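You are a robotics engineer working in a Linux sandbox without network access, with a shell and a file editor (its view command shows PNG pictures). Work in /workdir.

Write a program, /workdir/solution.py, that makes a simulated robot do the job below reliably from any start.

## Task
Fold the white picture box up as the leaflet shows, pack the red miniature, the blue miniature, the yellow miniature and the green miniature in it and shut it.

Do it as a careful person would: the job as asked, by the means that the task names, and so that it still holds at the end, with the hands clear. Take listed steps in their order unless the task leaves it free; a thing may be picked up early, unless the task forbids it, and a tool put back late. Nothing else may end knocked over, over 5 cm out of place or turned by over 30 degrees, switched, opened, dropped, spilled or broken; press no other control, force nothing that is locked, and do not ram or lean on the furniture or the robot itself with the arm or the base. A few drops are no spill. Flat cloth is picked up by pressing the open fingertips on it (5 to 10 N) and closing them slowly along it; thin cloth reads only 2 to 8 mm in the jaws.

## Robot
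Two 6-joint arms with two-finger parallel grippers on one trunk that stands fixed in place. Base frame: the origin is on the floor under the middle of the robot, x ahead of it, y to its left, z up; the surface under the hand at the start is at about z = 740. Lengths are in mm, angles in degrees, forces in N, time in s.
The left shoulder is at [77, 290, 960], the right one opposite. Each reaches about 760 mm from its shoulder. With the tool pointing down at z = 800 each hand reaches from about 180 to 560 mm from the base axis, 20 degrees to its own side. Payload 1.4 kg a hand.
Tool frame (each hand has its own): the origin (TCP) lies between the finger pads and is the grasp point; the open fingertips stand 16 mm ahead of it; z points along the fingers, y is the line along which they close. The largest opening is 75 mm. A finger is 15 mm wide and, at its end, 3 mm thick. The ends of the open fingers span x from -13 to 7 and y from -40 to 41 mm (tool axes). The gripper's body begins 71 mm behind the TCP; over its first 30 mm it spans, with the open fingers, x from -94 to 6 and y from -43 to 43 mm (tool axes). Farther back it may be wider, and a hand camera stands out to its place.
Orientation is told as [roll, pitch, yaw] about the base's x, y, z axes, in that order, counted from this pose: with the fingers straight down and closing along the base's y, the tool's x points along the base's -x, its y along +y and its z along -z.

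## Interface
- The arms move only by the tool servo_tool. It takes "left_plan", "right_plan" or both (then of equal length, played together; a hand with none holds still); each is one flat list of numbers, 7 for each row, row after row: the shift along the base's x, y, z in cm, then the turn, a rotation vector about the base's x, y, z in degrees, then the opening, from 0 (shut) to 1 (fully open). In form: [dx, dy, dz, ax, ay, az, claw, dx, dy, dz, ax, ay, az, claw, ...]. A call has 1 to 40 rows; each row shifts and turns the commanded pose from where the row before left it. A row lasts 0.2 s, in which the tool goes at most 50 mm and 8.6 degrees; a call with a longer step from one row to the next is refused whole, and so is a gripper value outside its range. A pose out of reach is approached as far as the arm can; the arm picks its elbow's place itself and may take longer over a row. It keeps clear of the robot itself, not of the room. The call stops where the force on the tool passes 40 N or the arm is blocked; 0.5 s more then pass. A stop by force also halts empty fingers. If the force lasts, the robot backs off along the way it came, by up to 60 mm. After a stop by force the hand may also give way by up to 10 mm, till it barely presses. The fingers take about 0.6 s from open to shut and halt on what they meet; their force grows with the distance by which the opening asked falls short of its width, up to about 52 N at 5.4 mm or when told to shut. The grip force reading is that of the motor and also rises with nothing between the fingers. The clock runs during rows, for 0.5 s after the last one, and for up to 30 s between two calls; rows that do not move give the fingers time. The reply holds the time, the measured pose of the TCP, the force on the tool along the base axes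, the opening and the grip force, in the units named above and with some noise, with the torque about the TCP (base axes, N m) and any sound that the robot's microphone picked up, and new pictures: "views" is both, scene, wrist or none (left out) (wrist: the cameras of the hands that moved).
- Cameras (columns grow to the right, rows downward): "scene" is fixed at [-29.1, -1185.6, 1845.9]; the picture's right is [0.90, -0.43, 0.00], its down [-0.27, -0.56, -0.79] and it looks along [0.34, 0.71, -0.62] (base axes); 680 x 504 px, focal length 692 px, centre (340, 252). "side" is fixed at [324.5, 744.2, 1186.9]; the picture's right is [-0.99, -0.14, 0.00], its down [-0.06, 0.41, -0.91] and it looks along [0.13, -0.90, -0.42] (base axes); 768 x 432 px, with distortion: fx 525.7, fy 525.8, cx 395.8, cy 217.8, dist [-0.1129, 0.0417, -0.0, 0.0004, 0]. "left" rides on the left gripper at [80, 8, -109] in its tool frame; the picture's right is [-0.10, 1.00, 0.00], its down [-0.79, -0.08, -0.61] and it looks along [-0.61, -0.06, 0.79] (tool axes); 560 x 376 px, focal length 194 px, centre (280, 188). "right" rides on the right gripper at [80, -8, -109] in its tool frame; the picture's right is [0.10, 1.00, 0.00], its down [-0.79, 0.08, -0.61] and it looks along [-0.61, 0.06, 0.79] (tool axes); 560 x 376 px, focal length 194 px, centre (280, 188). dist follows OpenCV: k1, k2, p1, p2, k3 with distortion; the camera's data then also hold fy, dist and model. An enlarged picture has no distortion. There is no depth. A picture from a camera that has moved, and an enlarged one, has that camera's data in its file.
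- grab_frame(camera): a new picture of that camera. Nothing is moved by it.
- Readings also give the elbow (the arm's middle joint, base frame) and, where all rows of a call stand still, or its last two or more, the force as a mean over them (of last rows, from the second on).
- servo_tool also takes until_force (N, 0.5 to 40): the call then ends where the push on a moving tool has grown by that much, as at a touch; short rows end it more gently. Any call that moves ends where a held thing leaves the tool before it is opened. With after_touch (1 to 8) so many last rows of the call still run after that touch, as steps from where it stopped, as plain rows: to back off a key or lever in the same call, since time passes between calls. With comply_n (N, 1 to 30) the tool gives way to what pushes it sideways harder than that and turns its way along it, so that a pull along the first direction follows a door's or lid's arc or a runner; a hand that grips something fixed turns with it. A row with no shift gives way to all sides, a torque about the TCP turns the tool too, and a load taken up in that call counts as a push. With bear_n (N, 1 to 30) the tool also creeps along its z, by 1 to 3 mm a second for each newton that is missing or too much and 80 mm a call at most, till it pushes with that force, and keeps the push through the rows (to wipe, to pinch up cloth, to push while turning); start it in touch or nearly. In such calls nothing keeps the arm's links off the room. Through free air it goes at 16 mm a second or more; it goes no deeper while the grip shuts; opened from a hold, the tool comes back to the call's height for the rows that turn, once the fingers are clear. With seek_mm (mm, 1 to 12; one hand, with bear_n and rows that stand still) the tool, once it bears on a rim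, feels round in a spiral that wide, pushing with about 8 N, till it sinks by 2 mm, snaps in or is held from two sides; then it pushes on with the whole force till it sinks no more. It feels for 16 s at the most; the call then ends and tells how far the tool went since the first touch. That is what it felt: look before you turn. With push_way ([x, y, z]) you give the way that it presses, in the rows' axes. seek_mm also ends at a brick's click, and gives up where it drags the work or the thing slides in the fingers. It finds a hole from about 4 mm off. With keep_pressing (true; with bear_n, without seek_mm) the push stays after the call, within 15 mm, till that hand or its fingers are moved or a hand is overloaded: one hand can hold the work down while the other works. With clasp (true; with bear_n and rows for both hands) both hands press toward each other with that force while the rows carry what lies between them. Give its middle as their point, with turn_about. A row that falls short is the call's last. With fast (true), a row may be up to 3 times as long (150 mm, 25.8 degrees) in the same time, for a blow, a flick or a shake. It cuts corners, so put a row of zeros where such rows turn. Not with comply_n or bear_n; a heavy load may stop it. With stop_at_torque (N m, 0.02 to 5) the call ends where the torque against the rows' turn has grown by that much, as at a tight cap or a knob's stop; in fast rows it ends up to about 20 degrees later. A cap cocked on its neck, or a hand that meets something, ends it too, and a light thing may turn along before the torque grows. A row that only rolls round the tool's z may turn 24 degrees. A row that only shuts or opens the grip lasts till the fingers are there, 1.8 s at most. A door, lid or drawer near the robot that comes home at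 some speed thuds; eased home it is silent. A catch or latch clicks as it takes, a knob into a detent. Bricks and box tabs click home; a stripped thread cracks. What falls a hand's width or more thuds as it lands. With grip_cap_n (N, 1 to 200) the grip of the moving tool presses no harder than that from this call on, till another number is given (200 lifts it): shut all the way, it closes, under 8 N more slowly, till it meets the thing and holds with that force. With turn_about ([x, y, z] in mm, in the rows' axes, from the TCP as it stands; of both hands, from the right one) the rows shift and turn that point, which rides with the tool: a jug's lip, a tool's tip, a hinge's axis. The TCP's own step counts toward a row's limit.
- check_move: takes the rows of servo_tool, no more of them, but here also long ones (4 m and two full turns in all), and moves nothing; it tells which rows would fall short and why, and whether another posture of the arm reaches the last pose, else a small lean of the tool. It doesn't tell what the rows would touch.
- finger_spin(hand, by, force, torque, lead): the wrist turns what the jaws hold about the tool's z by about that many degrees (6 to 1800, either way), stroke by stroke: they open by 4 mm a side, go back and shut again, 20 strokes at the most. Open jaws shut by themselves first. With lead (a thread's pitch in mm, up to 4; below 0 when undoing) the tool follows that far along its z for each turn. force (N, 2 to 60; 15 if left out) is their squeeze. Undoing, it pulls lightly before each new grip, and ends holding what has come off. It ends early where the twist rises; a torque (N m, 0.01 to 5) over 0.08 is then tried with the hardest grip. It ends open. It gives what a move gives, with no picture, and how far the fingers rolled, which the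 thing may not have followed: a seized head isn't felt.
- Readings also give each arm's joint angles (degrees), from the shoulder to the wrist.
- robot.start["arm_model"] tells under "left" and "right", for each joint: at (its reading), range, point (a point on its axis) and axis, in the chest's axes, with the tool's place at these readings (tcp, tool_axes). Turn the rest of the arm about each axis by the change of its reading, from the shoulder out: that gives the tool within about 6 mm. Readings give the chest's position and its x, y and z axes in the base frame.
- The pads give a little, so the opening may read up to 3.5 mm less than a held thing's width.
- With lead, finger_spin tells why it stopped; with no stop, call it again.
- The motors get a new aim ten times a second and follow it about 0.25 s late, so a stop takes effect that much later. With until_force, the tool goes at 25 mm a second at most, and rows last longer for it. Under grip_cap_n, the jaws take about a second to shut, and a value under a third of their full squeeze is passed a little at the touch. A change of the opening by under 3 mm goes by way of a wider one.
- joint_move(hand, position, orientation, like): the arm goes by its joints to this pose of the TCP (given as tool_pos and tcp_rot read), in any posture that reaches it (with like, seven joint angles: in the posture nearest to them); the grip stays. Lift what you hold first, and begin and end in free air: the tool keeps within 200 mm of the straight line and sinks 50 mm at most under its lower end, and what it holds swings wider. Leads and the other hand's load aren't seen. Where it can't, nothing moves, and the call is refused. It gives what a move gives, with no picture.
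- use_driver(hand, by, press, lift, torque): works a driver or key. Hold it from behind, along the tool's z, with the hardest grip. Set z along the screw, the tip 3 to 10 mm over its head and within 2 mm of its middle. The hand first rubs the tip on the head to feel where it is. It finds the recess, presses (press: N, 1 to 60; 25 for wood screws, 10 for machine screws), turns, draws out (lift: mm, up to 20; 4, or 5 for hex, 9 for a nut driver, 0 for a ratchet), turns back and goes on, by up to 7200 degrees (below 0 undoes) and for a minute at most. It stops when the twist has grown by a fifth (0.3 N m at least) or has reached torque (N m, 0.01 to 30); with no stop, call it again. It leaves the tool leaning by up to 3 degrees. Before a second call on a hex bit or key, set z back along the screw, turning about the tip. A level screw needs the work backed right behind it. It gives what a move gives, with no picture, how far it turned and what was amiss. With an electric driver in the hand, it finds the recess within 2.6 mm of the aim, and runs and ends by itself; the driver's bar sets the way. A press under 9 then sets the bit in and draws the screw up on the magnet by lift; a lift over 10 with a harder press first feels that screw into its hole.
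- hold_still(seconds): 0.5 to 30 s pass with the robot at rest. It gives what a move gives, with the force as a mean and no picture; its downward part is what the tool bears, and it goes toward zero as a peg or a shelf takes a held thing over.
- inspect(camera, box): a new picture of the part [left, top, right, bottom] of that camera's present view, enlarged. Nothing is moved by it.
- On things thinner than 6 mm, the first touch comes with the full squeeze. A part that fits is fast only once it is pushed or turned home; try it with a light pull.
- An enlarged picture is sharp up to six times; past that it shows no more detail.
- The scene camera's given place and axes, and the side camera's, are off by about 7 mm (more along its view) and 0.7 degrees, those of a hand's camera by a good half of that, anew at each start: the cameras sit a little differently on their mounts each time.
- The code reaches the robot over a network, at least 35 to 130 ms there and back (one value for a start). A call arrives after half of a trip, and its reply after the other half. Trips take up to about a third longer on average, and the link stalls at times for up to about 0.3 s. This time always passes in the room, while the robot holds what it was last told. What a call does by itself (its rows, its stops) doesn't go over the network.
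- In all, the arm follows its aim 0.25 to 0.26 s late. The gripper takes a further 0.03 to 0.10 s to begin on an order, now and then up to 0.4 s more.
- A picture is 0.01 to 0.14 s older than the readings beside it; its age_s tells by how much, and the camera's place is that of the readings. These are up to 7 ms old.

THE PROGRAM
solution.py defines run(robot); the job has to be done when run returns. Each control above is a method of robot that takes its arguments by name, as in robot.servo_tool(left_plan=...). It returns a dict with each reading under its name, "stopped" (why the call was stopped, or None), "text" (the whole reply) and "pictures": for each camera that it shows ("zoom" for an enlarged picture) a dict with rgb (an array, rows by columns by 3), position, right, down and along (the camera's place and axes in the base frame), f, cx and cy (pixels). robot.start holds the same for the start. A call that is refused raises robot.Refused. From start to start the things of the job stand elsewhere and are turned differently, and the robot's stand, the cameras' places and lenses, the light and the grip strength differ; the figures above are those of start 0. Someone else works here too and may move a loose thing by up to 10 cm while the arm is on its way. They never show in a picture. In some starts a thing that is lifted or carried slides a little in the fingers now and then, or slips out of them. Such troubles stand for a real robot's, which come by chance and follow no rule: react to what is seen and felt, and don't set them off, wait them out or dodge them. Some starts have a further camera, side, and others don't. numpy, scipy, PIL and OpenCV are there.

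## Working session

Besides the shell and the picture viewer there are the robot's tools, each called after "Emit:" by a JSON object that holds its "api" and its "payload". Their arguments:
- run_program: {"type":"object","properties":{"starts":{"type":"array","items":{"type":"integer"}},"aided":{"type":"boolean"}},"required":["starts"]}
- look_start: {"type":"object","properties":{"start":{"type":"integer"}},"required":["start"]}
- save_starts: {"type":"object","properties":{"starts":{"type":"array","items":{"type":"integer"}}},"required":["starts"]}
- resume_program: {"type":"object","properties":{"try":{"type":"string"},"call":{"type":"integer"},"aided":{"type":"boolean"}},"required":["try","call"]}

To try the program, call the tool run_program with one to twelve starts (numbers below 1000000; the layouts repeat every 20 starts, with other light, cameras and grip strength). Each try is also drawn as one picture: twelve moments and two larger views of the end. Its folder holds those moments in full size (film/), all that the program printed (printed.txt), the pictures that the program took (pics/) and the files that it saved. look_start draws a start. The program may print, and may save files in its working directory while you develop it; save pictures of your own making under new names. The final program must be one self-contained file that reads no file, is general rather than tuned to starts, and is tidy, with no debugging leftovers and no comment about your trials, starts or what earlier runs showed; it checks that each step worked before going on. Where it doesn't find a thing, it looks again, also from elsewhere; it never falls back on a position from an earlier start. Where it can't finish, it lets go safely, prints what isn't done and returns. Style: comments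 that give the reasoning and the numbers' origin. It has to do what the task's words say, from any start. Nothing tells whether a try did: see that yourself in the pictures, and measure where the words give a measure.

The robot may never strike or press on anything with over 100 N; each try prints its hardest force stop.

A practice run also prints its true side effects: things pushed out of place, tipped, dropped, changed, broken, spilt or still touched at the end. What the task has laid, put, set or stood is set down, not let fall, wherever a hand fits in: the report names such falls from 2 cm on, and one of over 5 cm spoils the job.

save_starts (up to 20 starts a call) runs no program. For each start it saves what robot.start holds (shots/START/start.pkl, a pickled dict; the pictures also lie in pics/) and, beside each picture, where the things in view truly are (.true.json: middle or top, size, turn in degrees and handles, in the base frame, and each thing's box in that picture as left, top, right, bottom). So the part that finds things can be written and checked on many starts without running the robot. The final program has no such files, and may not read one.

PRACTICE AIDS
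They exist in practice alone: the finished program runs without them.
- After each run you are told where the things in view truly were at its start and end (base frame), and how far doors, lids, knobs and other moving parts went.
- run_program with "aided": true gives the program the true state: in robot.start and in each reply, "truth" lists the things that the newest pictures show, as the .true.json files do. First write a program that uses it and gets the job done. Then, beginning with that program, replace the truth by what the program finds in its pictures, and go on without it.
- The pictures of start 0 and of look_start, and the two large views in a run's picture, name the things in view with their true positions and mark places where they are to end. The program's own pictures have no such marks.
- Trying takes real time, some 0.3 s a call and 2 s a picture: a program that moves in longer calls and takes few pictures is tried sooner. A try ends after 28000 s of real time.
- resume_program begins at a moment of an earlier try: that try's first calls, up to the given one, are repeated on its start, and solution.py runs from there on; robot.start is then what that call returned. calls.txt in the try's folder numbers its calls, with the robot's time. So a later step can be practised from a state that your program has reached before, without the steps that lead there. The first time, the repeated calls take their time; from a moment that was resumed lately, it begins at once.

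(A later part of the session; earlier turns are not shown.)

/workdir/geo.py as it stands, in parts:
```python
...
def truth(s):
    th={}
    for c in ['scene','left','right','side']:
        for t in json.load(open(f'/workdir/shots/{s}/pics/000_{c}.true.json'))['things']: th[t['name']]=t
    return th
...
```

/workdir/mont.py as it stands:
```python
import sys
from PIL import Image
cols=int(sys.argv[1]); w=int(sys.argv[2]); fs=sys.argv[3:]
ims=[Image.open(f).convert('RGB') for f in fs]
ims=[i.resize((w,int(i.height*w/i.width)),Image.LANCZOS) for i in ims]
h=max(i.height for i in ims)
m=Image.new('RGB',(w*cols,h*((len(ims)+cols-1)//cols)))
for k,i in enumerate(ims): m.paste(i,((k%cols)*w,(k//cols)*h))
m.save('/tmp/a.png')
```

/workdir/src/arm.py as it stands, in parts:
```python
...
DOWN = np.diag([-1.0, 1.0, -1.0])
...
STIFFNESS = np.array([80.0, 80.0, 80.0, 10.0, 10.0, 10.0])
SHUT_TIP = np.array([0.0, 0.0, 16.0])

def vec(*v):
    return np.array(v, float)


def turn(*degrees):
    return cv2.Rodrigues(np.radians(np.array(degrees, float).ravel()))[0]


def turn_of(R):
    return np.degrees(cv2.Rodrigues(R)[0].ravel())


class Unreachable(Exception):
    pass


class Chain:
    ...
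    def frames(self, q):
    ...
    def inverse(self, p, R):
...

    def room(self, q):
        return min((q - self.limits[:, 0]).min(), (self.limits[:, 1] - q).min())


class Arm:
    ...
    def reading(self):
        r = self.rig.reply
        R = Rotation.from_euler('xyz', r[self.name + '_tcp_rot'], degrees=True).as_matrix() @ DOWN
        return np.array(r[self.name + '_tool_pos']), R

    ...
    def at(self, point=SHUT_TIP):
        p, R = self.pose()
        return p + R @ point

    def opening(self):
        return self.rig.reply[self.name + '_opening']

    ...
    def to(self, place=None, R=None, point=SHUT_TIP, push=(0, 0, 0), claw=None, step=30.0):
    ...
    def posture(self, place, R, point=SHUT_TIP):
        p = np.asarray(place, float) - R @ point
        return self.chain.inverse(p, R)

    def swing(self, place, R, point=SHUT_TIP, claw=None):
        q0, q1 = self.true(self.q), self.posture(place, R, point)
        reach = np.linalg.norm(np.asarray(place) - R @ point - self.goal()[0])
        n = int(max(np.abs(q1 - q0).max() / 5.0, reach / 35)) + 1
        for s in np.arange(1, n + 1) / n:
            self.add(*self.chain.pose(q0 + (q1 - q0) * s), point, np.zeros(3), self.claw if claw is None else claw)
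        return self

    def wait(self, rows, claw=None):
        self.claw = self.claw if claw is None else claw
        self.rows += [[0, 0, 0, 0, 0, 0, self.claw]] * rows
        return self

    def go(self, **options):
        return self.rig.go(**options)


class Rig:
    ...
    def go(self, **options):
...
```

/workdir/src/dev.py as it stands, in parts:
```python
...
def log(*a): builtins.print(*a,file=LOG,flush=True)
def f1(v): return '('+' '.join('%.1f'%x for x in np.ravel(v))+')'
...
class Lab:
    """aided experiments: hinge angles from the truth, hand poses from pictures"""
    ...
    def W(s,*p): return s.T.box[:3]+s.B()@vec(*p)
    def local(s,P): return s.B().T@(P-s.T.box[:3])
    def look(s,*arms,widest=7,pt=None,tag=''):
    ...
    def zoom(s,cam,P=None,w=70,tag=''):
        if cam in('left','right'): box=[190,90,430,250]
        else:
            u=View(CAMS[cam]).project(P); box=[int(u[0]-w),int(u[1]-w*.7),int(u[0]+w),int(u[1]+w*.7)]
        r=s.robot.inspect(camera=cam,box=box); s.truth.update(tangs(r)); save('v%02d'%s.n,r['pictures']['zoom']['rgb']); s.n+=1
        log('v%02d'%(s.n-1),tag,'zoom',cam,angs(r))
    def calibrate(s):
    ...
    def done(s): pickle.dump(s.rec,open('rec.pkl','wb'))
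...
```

```bash
cd /workdir; tail -n +5 $(./last 5)/log.txt | grep -v zoom
```

```text
v07 pressed r fit 215/215 (303.7 1.5 740.3 6.5) tip (7.8 -20.5 2.2) op 0.0 F (0.1 -1.1 27.9) |  box (312.0 2.0 741.0) 6.0 t0
  >> left hand out of reach, approached as far as the arm can: row 15 (row 15: the arm would meet the other arm; short by 19.0 mm and 0.0 degrees)
  >> the right forearm leant on something, up to 7 N
v08 hover l fit 275/298 (303.3 2.0 740.5 6.1) tip (139.2 41.4 55.6) op 75.0 F (-2.7 5.3 0.8) |  box (312.0 2.0 741.0) 6.0 t0
  >> left hand out of reach, approached as far as the arm can: row 1 (row 1: the arm would meet the other arm; short by 3.0 mm and 0.0 degrees)
v09 poke 4 l fit 222/233 (303.1 2.1 740.5 6.0) tip (108.5 39.6 51.1) op 75.0 F (-0.6 2.4 -1.4) |  box (312.0 2.0 741.0) 6.0 t0
v10 arc5 l fit 217/229 (304.2 1.9 740.5 6.0) tip (102.5 40.3 58.9) op 75.0 F (5.7 -2.7 -2.4) |  box (312.0 2.0 741.0) 6.0 t0
  >> the right forearm leant on something, up to 5 N
v12 arc10 l fit 214/226 (304.0 1.9 740.5 6.0) tip (100.6 43.5 63.0) op 75.0 F (-3.9 4.5 -4.0) |  box (312.0 2.0 741.0) 6.0 t0
  >> the right forearm leant on something, up to 9 N
v14 free l fit 258/287 (304.4 1.5 740.7 6.1) tip (136.7 44.9 87.4) op 75.0 F (-8.7 6.8 -2.7) |  box (312.0 2.0 741.0) 6.0 t0
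  >> the right forearm leant on something, up to 10 N
v15 hover l fit 272/308 (304.6 1.5 740.7 6.1) tip (141.4 35.0 75.2) op 75.0 F (-1.4 3.9 2.8) |  box (312.0 2.0 741.0) 6.0 t0
  >> the right forearm leant on something, up to 7 N
  >> the right forearm leant on something, up to 4 N
v16 poke 7 l fit 179/183 (304.4 2.2 740.9 5.8) tip (82.1 40.4 50.6) op 75.0 F (-1.8 1.6 0.0) |  box (312.0 2.0 741.0) 6.0 t0
v17 arc5 l fit 179/184 (304.5 1.9 740.9 5.8) tip (80.1 41.8 58.4) op 75.0 F (4.7 -2.9 -2.5) |  box (312.0 2.0 741.0) 6.0 t0
v19 arc10 l fit 179/184 (305.0 2.3 740.9 5.8) tip (80.7 40.4 62.6) op 75.0 F (4.2 -2.8 -2.4) |  box (312.0 2.0 741.0) 6.0 t0
  >> the right forearm leant on something, up to 7 N
v21 free l fit 266/307 (306.1 1.9 741.2 5.9) tip (139.0 38.9 87.5) op 75.0 F (-9.9 6.9 -1.8) |  box (313.0 1.0 741.0) 6.0 t0
  >> the right forearm leant on something, up to 10 N
v22 hover l fit 256/313 (305.3 1.0 741.2 5.9) tip (156.1 31.3 87.4) op 75.0 F (-3.0 7.1 5.2) |  box (313.0 1.0 741.0) 6.0 t0
  >> the right forearm leant on something, up to 16 N
  >> stopped in row 5 (right hand): the force on the tool passed its limit at 40 N (the readings are from after the stop); the commanded pose is now the measured one
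  >> left hand out of reach, approached as far as the arm can: row 27 (row 27: the arm would meet the other arm; short by 3.0 mm and 1.0 degrees)
v23 poke 11 l fit 171/178 (304.5 0.7 741.6 5.6) tip (71.7 42.5 11.1) op 75.0 F (2.0 -1.3 1.9) |  box (313.0 2.0 741.0) 6.0 t0
v24 arc5 l fit 172/177 (305.4 0.6 741.6 5.7) tip (70.5 42.1 19.5) op 75.0 F (1.7 -1.1 -1.5) |  box (313.0 2.0 741.0) 6.0 t0
v26 arc10 l fit 171/177 (305.0 0.9 741.6 5.6) tip (71.3 40.5 22.2) op 75.0 F (-0.5 1.6 -1.1) |  box (313.0 2.0 741.0) 6.0 t0
  >> left hand out of reach, approached as far as the arm can: row 1 (row 1: the arm would meet the other arm; short by 34.0 mm and 6.0 degrees)
v28 free l fit 173/177 (304.1 -0.4 741.6 5.4) tip (71.3 40.5 22.6) op 75.0 F (-0.1 0.6 -1.5) |  box (313.0 2.0 741.0) 6.0 t0
```

```bash
cd /workdir; cat > src/e.py <<'E'
def run(robot):
    g=Rig(robot); L,Rt=g.left,g.right; rng=np.random.default_rng(1); out=[]
    def rnd(a,sg,c):
        while True:
            P=c+vec(rng.uniform(-70,70),0,rng.uniform(0,60)); R=turn(rng.uniform(-50,10)*sg,rng.uniform(-35,25),0)@turn(0,0,rng.uniform(-130,60)*sg)@DOWN
            try: a.posture(P,R); return P,R
            except Unreachable: pass
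    def rows(a,path,claw):
        p0,R0=a.reading(); o=[]
        for P,R in path:
            p=P-R@SHUT_TIP; o+=[*((p-p0)/10),*turn_of(R@R0.T),claw]; p0,R0=p,R
        return [float(x) for x in o]
    for rep in range(2):
      cl=[1,0][rep]
      L.swing(vec(380,300,900),DOWN,claw=cl); Rt.swing(vec(380,-300,900),DOWN,claw=cl); g.go()
      for k in range(150):
        mode=k%3
        x=rng.uniform(280,420) if mode<2 else 340
        PL,RL=rnd(L,1,vec(x,270,745)); PR,RR=rnd(Rt,-1,vec(x,-270,745))
        if mode<2:
            pl=[(PL+vec(0,0,100),RL)]+[(PL-vec(0,7*i,0),RL) for i in range(39)]; pr=[(PR+vec(0,0,100),RR)]+[(PR+vec(0,7*i,0),RR) for i in range(39)]
        else:
            PL[1]=rng.uniform(-60,250); PR=vec(380,-400,900); RR=DOWN
            pl=[(PL+vec(0,0,100),RL)]+[(PL-vec(6*i,0,0),RL) for i in range(39)]; pr=[(PR,RR)]*40
        r=robot.check_move(left_plan=rows(L,pl,cl),right_plan=rows(Rt,pr,cl))
        out.append(dict(pl=pl,pr=pr,claw=cl,r={k:v for k,v in r.items() if k!='pictures'}))
    pickle.dump(dict(start=robot.start,out=out),open('chk.pkl','wb'))
E
./mk 5
```

```text
dry ok
```

Emit:
{"api": "run_program", "payload": {"starts": [5], "aided": true}}

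```text
start 5: the program ran to its end; ended at 34 s after 302 calls; force stops 0; side effects: none; picture: runs/020_start5/film.png
truly, at the start (base frame, mm): white picture box middle [312.0, 2.0, 741.0], turned -174.0 degrees; red miniature middle [540.0, 29.0, 754.0], turned -92.0 degrees; white picture box inside top [312.0, 1.0, 743.0], turned -174.0 degrees; blue miniature middle [533.0, -53.0, 754.0], turned -97.0 degrees; yellow miniature middle [526.0, -135.0, 754.0], turned -94.0 degrees; green miniature middle [519.0, -216.0, 754.0], turned -98.0 degrees; white picture box front wall middle [299.0, 118.0, 741.0], turned to -0.0 degrees (shut 90.0, open 0.0); white picture box lid middle [336.0, -224.0, 741.0], turned to 0.0 degrees (shut 90.0, open 0.0); white picture box wall top middle [297.0, 141.0, 741.0], turned to 0.0 degrees (shut 90.0, open 0.0); white picture box inner wall middle [294.0, 163.0, 741.0], turned to 0.0 degrees (shut 90.0, open 0.0); white picture box left lid wing middle [438.0, -215.0, 741.0], turned to 0.0 degrees (shut 90.0, open 0.0); white picture box left front ear middle [409.0, 131.0, 741.0], turned to 0.0 degrees (shut 90.0, open 0.0); white picture box lid flap middle [348.0, -330.0, 741.0], turned to 0.0 degrees (shut 90.0, open 0.0); white picture box back wall middle [324.0, -113.0, 741.0], turned to -0.0 degrees (shut 90.0, open 0.0); white picture box right lid wing middle [235.0, -237.0, 741.0], turned to 0.0 degrees (shut 90.0, open 0.0); white picture box right front ear middle [189.0, 107.0, 741.0], turned to 0.0 degrees (shut 90.0, open 0.0)
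truly, at the end (base frame, mm): white picture box middle [312.0, 2.0, 741.0], turned -174.0 degrees; red miniature middle [540.0, 29.0, 754.0], turned -92.0 degrees; white picture box inside top [312.0, 1.0, 743.0], turned -174.0 degrees; blue miniature middle [533.0, -53.0, 754.0], turned -97.0 degrees; yellow miniature middle [526.0, -135.0, 754.0], turned -94.0 degrees; green miniature middle [519.0, -216.0, 754.0], turned -98.0 degrees; white picture box lid flap middle [348.0, -330.0, 741.0], turned to 0.0 degrees (shut 90.0, open 0.0); white picture box lid middle [336.0, -224.0, 741.0], turned to 0.0 degrees (shut 90.0, open 0.0); white picture box left lid wing middle [438.0, -215.0, 741.0], turned to 0.0 degrees (shut 90.0, open 0.0); white picture box right lid wing middle [235.0, -237.0, 741.0], turned to 0.0 degrees (shut 90.0, open 0.0); white picture box inner wall middle [294.0, 163.0, 741.0], turned to 0.0 degrees (shut 90.0, open 0.0); white picture box left front ear middle [409.0, 131.0, 741.0], turned to 0.0 degrees (shut 90.0, open 0.0); white picture box wall top middle [297.0, 141.0, 741.0], turned to 0.0 degrees (shut 90.0, open 0.0); white picture box back wall middle [324.0, -113.0, 741.0], turned to -0.0 degrees (shut 90.0, open 0.0); white picture box front wall middle [299.0, 118.0, 741.0], turned to -0.0 degrees (shut 90.0, open 0.0); white picture box left back ear middle [434.0, -101.0, 741.0], turned to 0.0 degrees (shut 90.0, open 0.0)
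truly, parts that move: white picture box front wall turns from 90 (shut) to 0 (open) degrees: -0 at the start, -0 to -0 on the way, -0 at the end; white picture box lid turns from 90 (shut) to 0 (open) degrees: 0 at the start, 0 to 0 on the way, 0 at the end; white picture box wall top turns from 90 (shut) to 0 (open) degrees: 0 at the start, 0 to 0 on the way, 0 at the end; white picture box inner wall turns from 90 (shut) to 0 (open) degrees: 0 at the start, 0 to 0 on the way, 0 at the end; white picture box left lid wing turns from 90 (shut) to 0 (open) degrees: 0 at the start, 0 to 0 on the way, 0 at the end; white picture box left front ear turns from 90 (shut) to 0 (open) degrees: 0 at the start, 0 to 0 on the way, 0 at the end; white picture box lid flap turns from 90 (shut) to 0 (open) degrees: 0 at the start, 0 to 0 on the way, 0 at the end; white picture box back wall turns from 90 (shut) to 0 (open) degrees: -0 at the start, -0 to -0 on the way, -0 at the end
```

```bash
cd /workdir; python3 - <<E
import pickle
d=pickle.load(open('$(./last 5)/chk.pkl','rb'))
print(d['out'][0]['r'].keys())
for o in d['out'][:6]: print(o['r']['text'][:600]); print()
E
```

```text
dict_keys(['stopped', 'text', 'every row is in reach', 'truth'])
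every row is in reach

left hand would fall short: row 40 (row 40: the arm would meet the other arm; short by 4.0 mm and 0.0 degrees; another posture of the arm reaches the last pose)

left hand would fall short: row 28, 29, 30, 31, 32, 33, 34, 35, 36, 37, 38, 39, 40 (row 28: the arm would meet the robot's body; short by 8.0 mm and 0.0 degrees; no clear posture reaches the last pose from here)

every row is in reach

every row is in reach

left hand would fall short: row 17, 18, 19, 20, 21, 22, 23, 24, 25, 26, 27, 28, 29, 30, 31, 32, 33, 34, 35, 36, 37, 38, 39, 40 (row 17: the arm would meet the robot's body; short by 5.0 mm and 0.0 degrees; no clear posture reaches the last pose from here)
```

```bash
cd /workdir; cat > /tmp/col.py <<'E'
import pickle,re,glob
exec(open('/workdir/src/arm.py').read())
from scipy.optimize import least_squares
from scipy.spatial.distance import cdist
np.set_printoptions(precision=0,suppress=True,linewidth=170)
d=pickle.load(open('/workdir/runs/020_start5/chk.pkl','rb'))
ch={h:Chain(d['start']['arm_model'][h],vec(0,0,960)) for h in('left','right')}
def balls(c,q,op,par=None):
    p,R,ax,pt=c.frames(q); o=op/2
    T=lambda *v:p+R@vec(*v)
    fore=pt[3]-pt[2]; fore/=np.linalg.norm(fore); up=np.cross(fore,ax[2]); up*=np.sign(up[2])
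    B=[]
    for s in(1,-1):
        B+=[(T(0,s*(o+2),9),0),(T(-8,s*(o+4),-12),1),(T(-15,s*(o+10),-42),2),(T(-55,s*(o+8),-52),2),(T(-15,s*(o+8),-75),3),(T(-70,s*(o+8),-75),3)]
    B+=[(T(-45,0,z),4) for z in(-85,-115,-145)]
    B+=[(T(x,0,-125),5) for x in(0,25,50)]+[(T(85,0,-118),6)]
    B+=[(pt[4],7),((pt[4]+pt[3])/2,7),(pt[3],8)]
    B+=[(pt[3]-fore*k,9) for k in(40,80,120,160,200)]+[(pt[2],10)]
    return np.array([b[0] for b in B]),np.array([b[1] for b in B])
rad=vec(8,14,24,24,32,12,26,35,38,32,45)
AA=[];BD=[];FREE=[]
for o in d['out']:
    t=o['r']['text']; m=re.findall(r'row (\d+): ([^;]*); short by ([\d.]+)',t)
    def qs(k):
        return [ch[h].inverse(P-R@SHUT_TIP,R) for h,(P,R) in(('left',o['pl'][k]),('right',o['pr'][k]))]
    try:
        if not m: FREE.append((qs(39),o['claw'])); continue
        m=sorted(m,key=lambda x:int(x[0]))[0]; k=int(m[0])-1
        if k<2: continue
        if 'other arm' in m[1]: AA.append((qs(k),o['claw'],float(m[2])))
        elif 'body' in m[1] and o['pr'][0][0][1]==-400: BD.append((qs(k),o['claw'],float(m[2])))
    except Unreachable: pass
print(len(AA),len(BD),len(FREE))
def pre(L): return [[balls(ch[h],q,e[1]*75) for h,q in zip(('left','right'),e[0])] for e in L]
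A,F,Bd=pre(AA),pre(FREE),pre(BD)
def gap(b,r,arg=False):
    D=cdist(b[0][0],b[1][0])-r[b[0][1]][:,None]-r[b[1][1]]
    if arg: i,j=np.unravel_index(D.argmin(),D.shape); return int(b[0][1][i]),int(b[1][1][j]),round(D.min())
    return D.min()
print([gap(b,rad,True) for b in A])
f=lambda r:np.r_[[gap(b,r) for b in A],[min(0,gap(b,r)) for b in F],(r-rad-5)*.3]
x=least_squares(f,rad+5,loss='soft_l1',f_scale=5).x; print(x); print(np.sort([gap(b,x) for b in A])); print(np.sort([gap(b,x) for b in F])[:20])
print('body')
for b in Bd[:60]:
    P,k=b[0]; e=P[:,0]-x[k]; e[k>=9]+=0; i=np.argsort(e)[:1]; lo=np.where(P[:,2]-x[k]<925,e,999); j=lo.argmin(); print(k[j],P[j],round(lo[j]),end=' | ')
E
python3 /tmp/col.py
```

```text
29 90 130
[(2, 4, -22), (6, 4, -24), (2, 3, -15), (3, 3, -4), (1, 3, -30), (2, 3, -2), (4, 6, -44), (3, 2, -32), (4, 2, -24), (3, 2, -32), (4, 3, -11), (3, 7, 27), (2, 2, -6), (3, 3, 2), (7, 7, 20), (3, 2, -14), (2, 2, -8), (2, 2, -2), (6, 4, -3), (5, 6, -21), (4, 3, 17), (2, 3, -19), (7, 7, 23), (7, 4, 34), (7, 7, 19), (1, 2, -19), (2, 2, -1), (3, 5, -14), (2, 2, 24)]
[ 8. -4. 10.  4. -0.  9.  7. 14.  7. -0. 50.]
[-6. -1.  1.  2.  3.  5.  8. 10. 11. 12. 14. 15. 15. 21. 21. 25. 26. 27. 29. 30. 32. 33. 50. 51. 52. 55. 55. 69. 78.]
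[-17. -13. -11. -10.  -9.  -9.  -9.  -9.  -8.  -7.  -7.  -7.  -6.  -6.  -6.  -5.  -5.  -5.  -5.  -5.]
body
0 [165.  97. 809.] 157 | 0 [169.  -3. 810.] 161 | 3 [175. 146. 836.] 171 | 6 [ 93. 224. 904.] 86 | 6 [169. 331. 818.] 163 | 0 [161.   4. 785.] 154 | 6 [120. 246. 896.] 114 | 6 [169. 212. 862.] 163 | 2 [175.   0. 834.] 165 | 6 [140.  66. 904.] 134 | 3 [171. 121. 803.] 167 | 6 [133. -80. 921.] 126 | 6 [176. 285. 842.] 170 | 0 [169.  81. 788.] 162 | 0 [177.  97. 812.] 169 | 6 [180.  18. 865.] 173 | 6 [151.  84. 879.] 145 | 5 [162. 246. 925.] 152 | 6 [172.  72. 870.] 165 | 6 [ 99. -49. 886.] 92 | 6 [142. -38. 896.] 136 | 6 [175. 206. 854.] 169 | 6 [114. 269. 882.] 107 | 6 [177. 304. 878.] 171 | 3 [171. 154. 866.] 168 | 6 [172.  71. 853.] 165 | 2 [177. -38. 836.] 167 | 3 [170. 137. 856.] 167 | 6 [ 90.  90. 889.] 83 | 2 [179.  56. 841.] 169 | 0 [166.  92. 820.] 158 | 6 [115. 218. 898.] 108 | 6 [171. 301. 816.] 165 | 3 [177. 138. 837.] 174 | 6 [129. 136. 920.] 123 | 6 [171.  69. 789.] 164 | 2 [176. 240. 860.] 166 | 6 [174. 164. 820.] 168 | 0 [164.  91. 790.] 156 | 6 [176. 179. 844.] 170 | 0 [169. 111. 797.] 161 | 6 [108. 133. 892.] 101 | 6 [161.  76. 909.] 155 | 6 [166. 185. 846.] 159 | 6 [131. -10. 891.] 125 | 6 [123.  -8. 878.] 116 | 2 [177. -33. 860.] 167 | 0 [169. 127. 770.] 162 | 6 [ 94. 238. 904.] 88 | 6 [173. 148. 845.] 166 | 6 [ 99.  87. 912.] 93 | 6 [169. 320. 855.] 162 | 6 [170. 251. 824.] 164 | 2 [177. -83. 865.] 167 | 4 [176.  44. 908.] 176 | 6 [168. 104. 830.] 162 | 6 [173. 269. 877.] 166 | 3 [195.  -1. 861.] 191 | 0 [162. 235. 794.] 155 | 6 [147. 289. 876.] 140 | 
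```

```bash
cd /workdir
python3 - <<'E'
s=open('/workdir/src/e.py').read()
a=s.index('    for rep in')
s=s[:a]+'''    for rep in range(16):
      cl=rep%2
      while True:
        PR,RR=rnd(Rt,-1,vec(400,-40,830))
        if (PR+RR@vec(100,0,-130))[0]>200: break
      L.swing(vec(380,380,900),DOWN,claw=cl); Rt.swing(PR,RR,claw=cl); g.go()
      PR=Rt.at(); RR=Rt.reading()[1]
      for k in range(20):
        while True:
            PL,RL=rnd(L,1,vec(PR[0]+rng.uniform(-40,40),230,PR[2]-30))
            if (PL+RL@vec(100,0,-130))[0]>200: break
        pl=[(PL-vec(0,7*i,0),RL) for i in range(40)]
        r=robot.check_move(left_plan=rows(L,pl,cl))
        out.append(dict(pl=pl,pr=[(PR,RR)]*40,claw=cl,r={k:v for k,v in r.items() if k!='pictures'}))
    pickle.dump(dict(start=robot.start,out=out),open('chk.pkl','wb'))
'''
open('/workdir/src/e.py','w').write(s)
E
./mk 5
```

```text
dry ok
```

Emit:
{"api": "run_program", "payload": {"starts": [16], "aided": true}}

```text
start 16: the program ran to its end; ended at 90 s after 336 calls; force stops 0; side effects: none; picture: runs/021_start16/film.png
truly, at the start (base frame, mm): white picture box middle [449.0, 42.0, 741.0], turned 175.0 degrees; red miniature middle [635.0, 53.0, 754.0], turned -92.0 degrees; white picture box inside top [449.0, 41.0, 743.0], turned 175.0 degrees; blue miniature middle [627.0, -29.0, 754.0], turned -97.0 degrees; yellow miniature middle [620.0, -110.0, 754.0], turned -94.0 degrees; green miniature middle [613.0, -192.0, 754.0], turned -98.0 degrees; white picture box right front ear middle [348.0, 169.0, 741.0], turned to 0.0 degrees (shut 90.0, open 0.0); white picture box right lid wing middle [327.0, -178.0, 741.0], turned to 0.0 degrees (shut 90.0, open 0.0); white picture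 box lid middle [429.0, -184.0, 741.0], turned to 0.0 degrees (shut 90.0, open 0.0); white picture box front wall middle [459.0, 158.0, 741.0], turned to -0.0 degrees (shut 90.0, open 0.0); white picture box wall top middle [461.0, 181.0, 741.0], turned to 0.0 degrees (shut 90.0, open 0.0); white picture box inner wall middle [463.0, 203.0, 741.0], turned to 0.0 degrees (shut 90.0, open 0.0); white picture box right back ear middle [328.0, -63.0, 741.0], turned to 0.0 degrees (shut 90.0, open 0.0); white picture box right side middle [338.0, 52.0, 741.0], turned to 0.0 degrees (shut 90.0, open 0.0); white picture box back wall middle [439.0, -73.0, 741.0], turned to -0.0 degrees (shut 90.0, open 0.0); white picture box lid flap middle [420.0, -290.0, 741.0], turned to 0.0 degrees (shut 90.0, open 0.0)
truly, at the end (base frame, mm): white picture box middle [449.0, 42.0, 741.0], turned 175.0 degrees; red miniature middle [635.0, 53.0, 754.0], turned -92.0 degrees; white picture box inside top [449.0, 41.0, 743.0], turned 175.0 degrees; blue miniature middle [627.0, -29.0, 754.0], turned -97.0 degrees; yellow miniature middle [620.0, -110.0, 754.0], turned -94.0 degrees; green miniature middle [613.0, -192.0, 754.0], turned -98.0 degrees; white picture box back wall middle [439.0, -73.0, 741.0], turned to -0.0 degrees (shut 90.0, open 0.0); white picture box left back ear middle [549.0, -82.0, 741.0], turned to 0.0 degrees (shut 90.0, open 0.0); white picture box left side middle [559.0, 33.0, 741.0], turned to 0.0 degrees (shut 90.0, open 0.0); white picture box lid middle [429.0, -184.0, 741.0], turned to 0.0 degrees (shut 90.0, open 0.0); white picture box right back ear middle [328.0, -63.0, 741.0], turned to 0.0 degrees (shut 90.0, open 0.0); white picture box left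 lid wing middle [530.0, -195.0, 741.0], turned to 0.0 degrees (shut 90.0, open 0.0); drying board middle [624.0, -69.0, 743.0], turned -95.0 degrees; white picture box right side middle [338.0, 52.0, 741.0], turned to 0.0 degrees (shut 90.0, open 0.0); white picture box right lid wing middle [327.0, -178.0, 741.0], turned to 0.0 degrees (shut 90.0, open 0.0); white picture box inner wall middle [463.0, 203.0, 741.0], turned to 0.0 degrees (shut 90.0, open 0.0)
truly, parts that move: white picture box right front ear turns from 90 (shut) to 0 (open) degrees: 0 at the start, 0 to 0 on the way, 0 at the end; white picture box right lid wing turns from 90 (shut) to 0 (open) degrees: 0 at the start, 0 to 0 on the way, 0 at the end; white picture box lid turns from 90 (shut) to 0 (open) degrees: 0 at the start, 0 to 0 on the way, 0 at the end; white picture box front wall turns from 90 (shut) to 0 (open) degrees: -0 at the start, -0 to -0 on the way, -0 at the end; white picture box wall top turns from 90 (shut) to 0 (open) degrees: 0 at the start, 0 to 0 on the way, 0 at the end; white picture box inner wall turns from 90 (shut) to 0 (open) degrees: 0 at the start, 0 to 0 on the way, 0 at the end; white picture box right back ear turns from 90 (shut) to 0 (open) degrees: 0 at the start, 0 to 0 on the way, 0 at the end; white picture box right side turns from 90 (shut) to 0 (open) degrees: 0 at the start, 0 to 0 on the way, 0 at the end
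```

```bash
cd /workdir; sed -i "s|020_start5|021_start16|; /^print('body')/,\$d" /tmp/col.py; python3 /tmp/col.py
```

```text
153 0 130
[(3, 3, -39), (3, 3, -11), (2, 1, -2), (3, 3, -40), (2, 3, -11), (2, 2, -20), (2, 2, -36), (3, 4, -13), (5, 3, -20), (4, 3, -27), (7, 7, 22), (3, 7, 30), (7, 7, 30), (2, 3, 7), (7, 7, 18), (3, 3, 17), (2, 3, -24), (7, 7, 29), (2, 3, -22), (2, 3, 21), (2, 3, 22), (7, 7, 22), (4, 7, 29), (2, 3, 16), (7, 7, 19), (3, 7, 35), (3, 3, 10), (7, 7, 19), (4, 7, 24), (2, 3, -3), (2, 2, -38), (3, 4, -29), (3, 2, -31), (4, 2, -10), (3, 3, -11), (3, 2, -6), (2, 2, -34), (7, 3, 6), (3, 2, -15), (3, 3, -21), (3, 3, -23), (2, 3, -24), (2, 3, 5), (3, 3, 4), (2, 3, -14), (3, 3, 13), (2, 4, -41), (3, 2, -12), (3, 3, -21), (7, 7, 25), (3, 3, 27), (2, 3, -15), (2, 3, -35), (2, 3, -14), (3, 4, -36), (3, 3, 5), (2, 3, 13), (7, 7, 16), (6, 4, -25), (2, 3, 18), (2, 3, -25), (2, 2, 16), (3, 3, -5), (3, 7, 14), (6, 7, -27), (9, 7, 16), (3, 3, 23), (4, 7, 17), (2, 2, -7), (7, 7, 24), (3, 2, -38), (3, 3, -40), (2, 2, -34), (3, 2, -33), (2, 2, -25), (3, 3, -38), (3, 4, -21), (2, 4, -28), (2, 2, -40), (2, 4, -47), (2, 4, -42), (3, 2, -27), (4, 3, -50), (2, 3, -33), (3, 3, 23), (3, 4, -12), (2, 2, 23), (2, 3, -33), (4, 6, -21), (4, 6, -35), (4, 3, -22), (3, 6, -16), (7, 6, -18), (7, 6, -12), (2, 2, -29), (7, 6, 12), (7, 6, -10), (4, 6, -16), (6, 4, -21), (2, 3, -33), (3, 2, -25), (2, 2, 25), (7, 7, 25), (7, 7, 25), (2, 3, -31), (7, 8, 33), (2, 3, -11), (2, 3, -25), (3, 2, -11), (6, 4, -40), (4, 2, -8), (2, 3, -31), (3, 4, -15), (2, 3, -24), (3, 3, -37), (4, 3, -32), (2, 3, -36), (2, 2, -30), (7, 6, -19), (3, 2, 12), (7, 7, 21), (6, 3, -5), (7, 7, 19), (7, 7, 14), (3, 3, -28), (3, 2, 19), (7, 7, 32), (2, 3, -24), (6, 3, -24), (4, 6, -25), (2, 3, -17), (7, 7, 22), (2,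 2, -4), (7, 6, 5), (7, 7, 17), (2, 3, -17), (7, 7, 24), (7, 7, 17), (7, 7, 32), (4, 7, 25), (7, 7, 23), (6, 4, -12), (7, 7, 19), (3, 3, -16), (2, 2, -10), (6, 7, 5), (2, 3, -9), (3, 2, -22), (7, 7, 35), (3, 3, 7), (3, 3, 21), (4, 3, -41), (4, 3, -39)]
[ 3.  4.  5.  5.  7.  7.  5. 46. 62. 33. 50.]
[-17. -15. -14. -11. -10.  -9.  -9.  -9.  -8.  -8.  -8.  -8.  -8.  -8.  -7.  -7.  -7.  -7.  -6.  -6.  -5.  -5.  -5.  -5.  -5.  -5.  -4.  -4.  -4.  -4.  -4.  -4.  -3.
  -3.  -3.  -3.  -3.  -3.  -3.  -3.  -3.  -3.  -3.  -2.  -2.  -2.  -2.  -2.  -2.  -2.  -2.  -2.  -2.  -2.  -2.  -2.  -2.  -2.  -2.  -1.  -1.  -1.  -1.  -1.  -1.  -1.
  -1.  -1.  -1.  -0.  -0.  -0.  -0.  -0.   0.   0.   0.   0.   0.   0.   0.   0.   0.   1.   1.   1.   1.   1.   1.   1.   1.   1.   1.   1.   2.   2.   2.   2.   2.
   2.   2.   2.   2.   2.   2.   3.   3.   3.   3.   3.   3.   3.   3.   3.   3.   3.   4.   4.   4.   4.   4.   4.   6.   6.   6.   6.   6.   7.   7.   7.   8.   8.
   9.   9.  10.  10.  11.  11.  11.  11.  14.  14.  14.  15.  15.  15.  17.  21.  22.  23.  30.  34.  39.]
[-8. -7. -4. -4. -3. -2. -2. -2. -1. -1. -1. -1. -1. -1. -1. -0.  0.  0.  0.  0.]
```

```bash
cd /workdir
python3 - <<'E'
s=open('/workdir/src/arm.py').read()
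s=s.replace('''    def room(self, q):''','''    def balls(self, q, opening):
        p, R, _, joints = self.frames(q)
        hand = [(x, side * (opening / 2 + y), z, r) for side in (1, -1) for x, y, z, r in FINGER_BALLS] + HAND_BALLS
        hand = np.array(hand, float)
        hand[:, :3] = hand[:, :3] @ R.T + p
        arm = [[*joints[4], 47], [*joints[3], 55]]
        arm += [[*(joints[3] + (joints[2] - joints[3]) * s), 38] for s in np.linspace(0.2, 1, 6)]
        return np.vstack([hand, arm])

    def room(self, q):''')
s=s.replace('''SHUT_TIP =''','''FINGER_BALLS = [(0, 2, 10, 6), (-8, 4, -10, 12), (-13, 10, -42, 19), (-50, 8, -50, 19), (-13, 10, -78, 20),
                (-75, 10, -78, 20)]
HAND_BALLS = [(-45, 0, -85, 34), (-45, 0, -115, 34), (0, 0, -125, 12), (25, 0, -125, 12), (50, 0, -125, 12),
              (85, 0, -118, 22)]
SHUT_TIP =''',1)
s=s.replace('''class Unreachable''','''def gap(a, b):
    return (np.linalg.norm(a[:, None, :3] - b[:, :3], axis=2) - a[:, 3:] - b[:, 3]).min()


class Unreachable''')
open('/workdir/src/arm.py','w').write(s)
E
cat > src/e.py <<'E'
def run(robot):
    s=Lab(robot); s.calibrate(); L,Rt,g,W=s.L,s.R,s.g,s.W
    Rt.swing(vec(300,-350,900),DOWN)
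    Rl=lambda roll:s.B()@turn(0,0,-90)@turn(roll,0,0)@DOWN
    A=lambda op=75:vec(0,-op/2-1,16)
    def show(tag):
        op=L.opening(); s.look(L,pt=A(op),tag=tag); log('      B',f1(s.local(L.at(vec(0,op/2,16)))),'grip',g.reply['left_grasp_force'])
    L.swing(W(59,0,60),Rl(-2.5),A()).to(W(59,0,14),point=A()).go(); show('hover')
    L.to(W(59,0,3),Rl(-2.5),point=A(),step=3).to(point=vec(0,-22,16),push=(0,0,-24)).go(); show('pressed')
    L.wait(1,claw=.75).go(grip_cap_n=14); show('pinched')
    for roll in (3,8,14,20,26):
        op=L.opening()
        L.to(R=Rl(roll),point=A(op),push=(0,0,-22),step=2,claw=.5).go(); show('roll%d'%roll); s.zoom('left')
    L.wait(1,claw=.25).go(); show('shut more')
    L.wait(1,claw=0).go(); show('shut')
    L.wait(1,claw=1).go(); show('open')
    L.to(step=3).to(L.at()+vec(0,0,60)).go(); show('up')
    s.done()
E
./mk 5
```

```text
dry ok
```

Emit:
{"api": "run_program", "payload": {"starts": [5], "aided": true}}

```text
start 5: the program ran to its end; ended at 40 s after 38 calls; force stops 0; side effects: none; picture: runs/022_start5/film.png
truly, at the start (base frame, mm): white picture box middle [312.0, 2.0, 741.0], turned -174.0 degrees; red miniature middle [540.0, 29.0, 754.0], turned -92.0 degrees; white picture box inside top [312.0, 1.0, 743.0], turned -174.0 degrees; blue miniature middle [533.0, -53.0, 754.0], turned -97.0 degrees; yellow miniature middle [526.0, -135.0, 754.0], turned -94.0 degrees; green miniature middle [519.0, -216.0, 754.0], turned -98.0 degrees; white picture box front wall middle [299.0, 118.0, 741.0], turned to -0.0 degrees (shut 90.0, open 0.0); white picture box lid middle [336.0, -224.0, 741.0], turned to 0.0 degrees (shut 90.0, open 0.0); white picture box wall top middle [297.0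, 141.0, 741.0], turned to 0.0 degrees (shut 90.0, open 0.0); white picture box inner wall middle [294.0, 163.0, 741.0], turned to 0.0 degrees (shut 90.0, open 0.0); white picture box left lid wing middle [438.0, -215.0, 741.0], turned to 0.0 degrees (shut 90.0, open 0.0); white picture box left front ear middle [409.0, 131.0, 741.0], turned to 0.0 degrees (shut 90.0, open 0.0); white picture box lid flap middle [348.0, -330.0, 741.0], turned to 0.0 degrees (shut 90.0, open 0.0); white picture box back wall middle [324.0, -113.0, 741.0], turned to -0.0 degrees (shut 90.0, open 0.0); white picture box right lid wing middle [235.0, -237.0, 741.0], turned to 0.0 degrees (shut 90.0, open 0.0); white picture box right front ear middle [189.0, 107.0, 741.0], turned to 0.0 degrees (shut 90.0, open 0.0)
truly, at the end (base frame, mm): white picture box middle [321.0, 3.0, 742.0], turned -174.0 degrees; red miniature middle [540.0, 29.0, 754.0], turned -92.0 degrees; white picture box inside top [321.0, 1.0, 743.0], turned -174.0 degrees; blue miniature middle [533.0, -53.0, 754.0], turned -97.0 degrees; yellow miniature middle [526.0, -135.0, 754.0], turned -94.0 degrees; green miniature middle [519.0, -216.0, 754.0], turned -98.0 degrees; white picture box left side middle [432.0, 14.0, 742.0], turned to 0.2 degrees (shut 90.0, open 0.0); white picture box left front ear middle [420.0, 131.0, 742.0], turned to 0.0 degrees (shut 90.0, open 0.0); white picture box left back ear middle [443.0, -101.0, 742.0], turned to 0.1 degrees (shut 90.0, open 0.0); white picture box front wall middle [309.0, 118.0, 742.0], turned to 0.0 degrees (shut 90.0, open 0.0); white picture box back wall middle [333.0, -113.0, 742.0], turned to -0.0 degrees (shut 90.0, open 0.0); white picture box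 lid flap middle [355.0, -330.0, 742.0], turned to 0.0 degrees (shut 90.0, open 0.0); white picture box wall top middle [307.0, 141.0, 742.0], turned to -0.0 degrees (shut 90.0, open 0.0); drying board middle [529.0, -94.0, 743.0], turned -95.0 degrees; white picture box inner wall middle [305.0, 163.0, 742.0], turned to -0.0 degrees (shut 90.0, open 0.0); white picture box right side middle [211.0, -9.0, 742.0], turned to 0.3 degrees (shut 90.0, open 0.0)
truly, parts that move: white picture box front wall turns from 90 (shut) to 0 (open) degrees: -0 at the start, -0 to -0 on the way, 0 at the end; white picture box lid turns from 90 (shut) to 0 (open) degrees: 0 at the start, 0 to 0 on the way, 0 at the end; white picture box wall top turns from 90 (shut) to 0 (open) degrees: 0 at the start, 0 to 0 on the way, -0 at the end; white picture box inner wall turns from 90 (shut) to 0 (open) degrees: 0 at the start, 0 to 0 on the way, -0 at the end; white picture box left lid wing turns from 90 (shut) to 0 (open) degrees: 0 at the start, 0 to 0 on the way, 0 at the end; white picture box left front ear turns from 90 (shut) to 0 (open) degrees: 0 at the start, 0 to 0 on the way, 0 at the end; white picture box lid flap turns from 90 (shut) to 0 (open) degrees: 0 at the start, 0 to 0 on the way, 0 at the end; white picture box back wall turns from 90 (shut) to 0 (open) degrees: -0 at the start, -0 to 0.1 on the way, -0 at the end
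```

```bash
cd /workdir; tail -n +4 $(./last 5)/log.txt | grep -v zoom
```

```text
v06 hover l fit 143/147 (304.7 4.1 740.3 6.5) tip (58.3 -0.1 16.7) op 75.0 F (-2.3 2.4 2.2) |  box (312.0 2.0 741.0) 6.0 t0
      B (134.2 -0.5 13.9) grip 0.1
v07 pressed l fit 98/104 (303.1 3.6 740.4 6.6) tip (58.4 0.5 0.2) op 74.8 F (-1.1 1.9 23.5) |  box (312.0 2.0 741.0) 6.0 t0
      B (134.1 0.2 -3.0) grip 0.1
v08 pinched l fit 93/99 (304.8 3.8 740.5 6.5) tip (59.1 0.4 1.5) op 70.0 F (-1.8 1.5 24.4) |  box (313.0 2.0 741.0) 6.0 t0
      B (130.0 0.4 -1.3) grip 12.8
v09 roll3 l fit 90/91 (304.6 2.9 740.5 6.5) tip (58.7 0.3 2.5) op 69.8 F (4.4 -4.0 18.1) | side+=8 box (313.0 2.0 741.0) 6.0 t0
      B (129.5 0.2 5.4) grip 10.5
v11 roll8 l fit 99/100 (306.7 3.3 740.5 6.5) tip (58.7 0.4 2.6) op 50.8 F (-1.1 0.7 15.8) |  box (315.0 2.0 741.0) 6.0 t0
      B (110.1 0.7 8.6) grip 0.1
v13 roll14 l fit 113/113 (308.2 3.8 740.4 6.6) tip (59.2 0.4 2.4) op 38.2 F (0.8 -1.7 18.2) |  box (317.0 2.0 741.0) 6.0 t0
      B (97.7 0.8 10.0) grip 0.1
v15 roll20 l fit 106/107 (307.8 3.8 740.4 6.6) tip (59.4 0.4 2.4) op 37.6 F (1.4 -2.3 18.8) |  box (317.0 2.0 741.0) 6.0 t0
      B (96.3 0.9 13.4) grip 0.2
v17 roll26 l fit 102/104 (307.6 3.9 740.4 6.5) tip (59.4 0.4 2.5) op 37.4 F (1.1 -2.2 19.0) |  box (317.0 2.0 741.0) 6.0 t0
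      B (95.0 1.0 16.9) grip 0.0
v19 shut more l fit 113/113 (311.1 5.0 740.4 6.6) tip (59.7 0.4 2.5) op 18.8 F (-1.0 -1.0 19.2) |  box (320.0 3.0 741.0) 6.0 t0
      B (78.1 0.8 9.8) grip 0.1
v20 shut l fit 124/124 (314.1 6.0 740.4 6.2) tip (59.3 0.4 2.4) op 0.0 F (-2.1 0.8 17.4) |  box (323.0 3.0 741.0) 6.0 t0
      B (60.3 0.4 2.7) grip 0.2
v21 open l fit 70/99 (311.9 3.4 740.4 5.8) tip (59.8 0.3 2.6) op 73.6 F (3.1 -0.3 19.4) |  box (323.0 3.0 741.0) 6.0 t0
      B (126.4 3.1 35.9) grip 0.1
v22 up l fit 156/179 (313.5 6.6 739.9 6.2) tip (55.5 0.8 61.6) op 74.6 F (-0.3 0.5 -1.3) |  box (321.0 3.0 742.0) 6.0 t0
      B (123.4 1.3 94.8) grip 0.0
```

```bash
cd /workdir; python3 mont.py 2 760 $(./last 5)/v10.png runs/017_start5/v{12,14,20}.png
```

```text
(no output)
```

View /tmp/a.png

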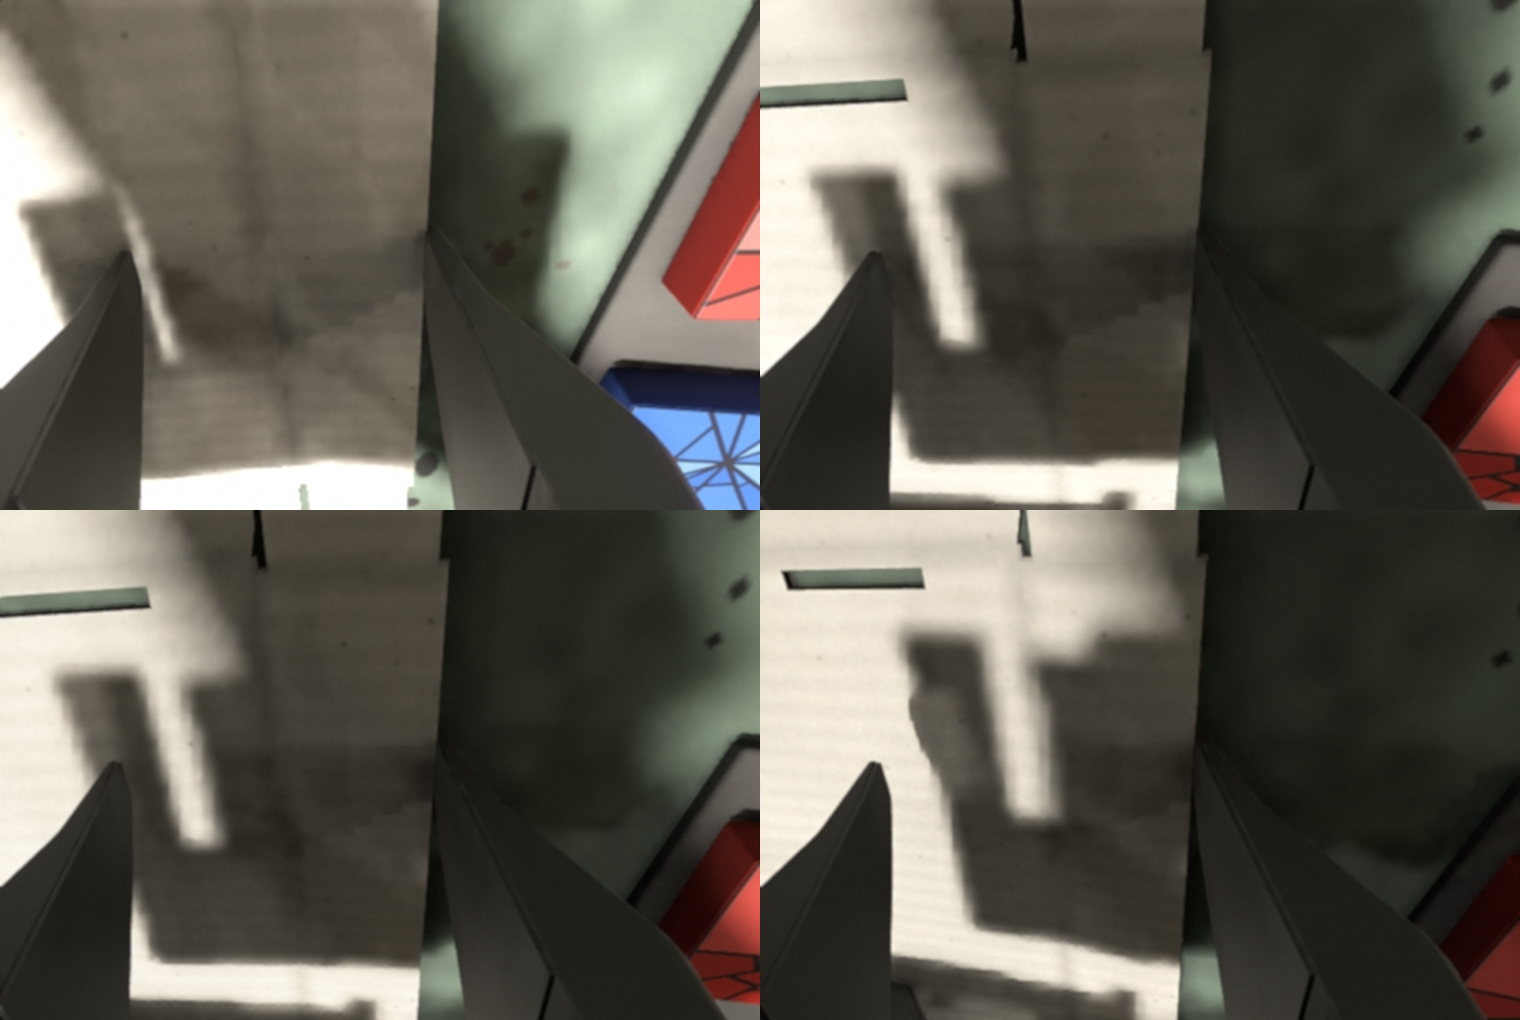

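```bash
cd /workdir; cat > src/e.py <<'E'
def run(robot):
    s=Lab(robot); s.calibrate(); L,Rt,g,W=s.L,s.R,s.g,s.W
    Rt.swing(vec(300,-350,900),DOWN)
    Rl=lambda roll:s.B()@turn(0,0,-90)@turn(roll,0,0)@DOWN
    A=lambda op=75:vec(0,-op/2-1,16)
    def show(tag):
        op=L.opening(); s.look(L,pt=A(op),tag=tag); log('      B',f1(s.local(L.at(vec(0,op/2,16)))),'grip',g.reply['left_grasp_force'],'tq',g.reply['left_wrist_torque'])
    for cap,press in((22,30),(32,35)):
        L.swing(W(58,0,60),Rl(-2.5),A(),claw=1).to(W(58,0,14),point=A()).go(); show('hover')
        L.to(W(58,0,3),Rl(-2.5),point=A(),step=3).to(point=vec(0,-28,16),push=(0,0,-press)).go(); show('pressed')
        L.wait(1,claw=.7).go(grip_cap_n=cap); show('pinched')
        for roll in (2,4,6,8,11,15,20,26):
            op=L.opening()
            L.to(R=Rl(roll),point=A(op),push=(0,0,-press),step=2,claw=.5).go(); show('roll%d'%roll)
            if roll>2 and s.truth.get('side+',0)<2: break
        else:
            L.wait(1,claw=.25).go(); show('shut more')
            L.wait(1,claw=0).go(); show('shut')
        L.to(step=3,claw=1).to(L.at()+vec(0,0,60)).go(); show('up')
        if s.truth.get('side+',0)>10: break
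    s.done()
E
./mk 5
```

```text
dry ok
```

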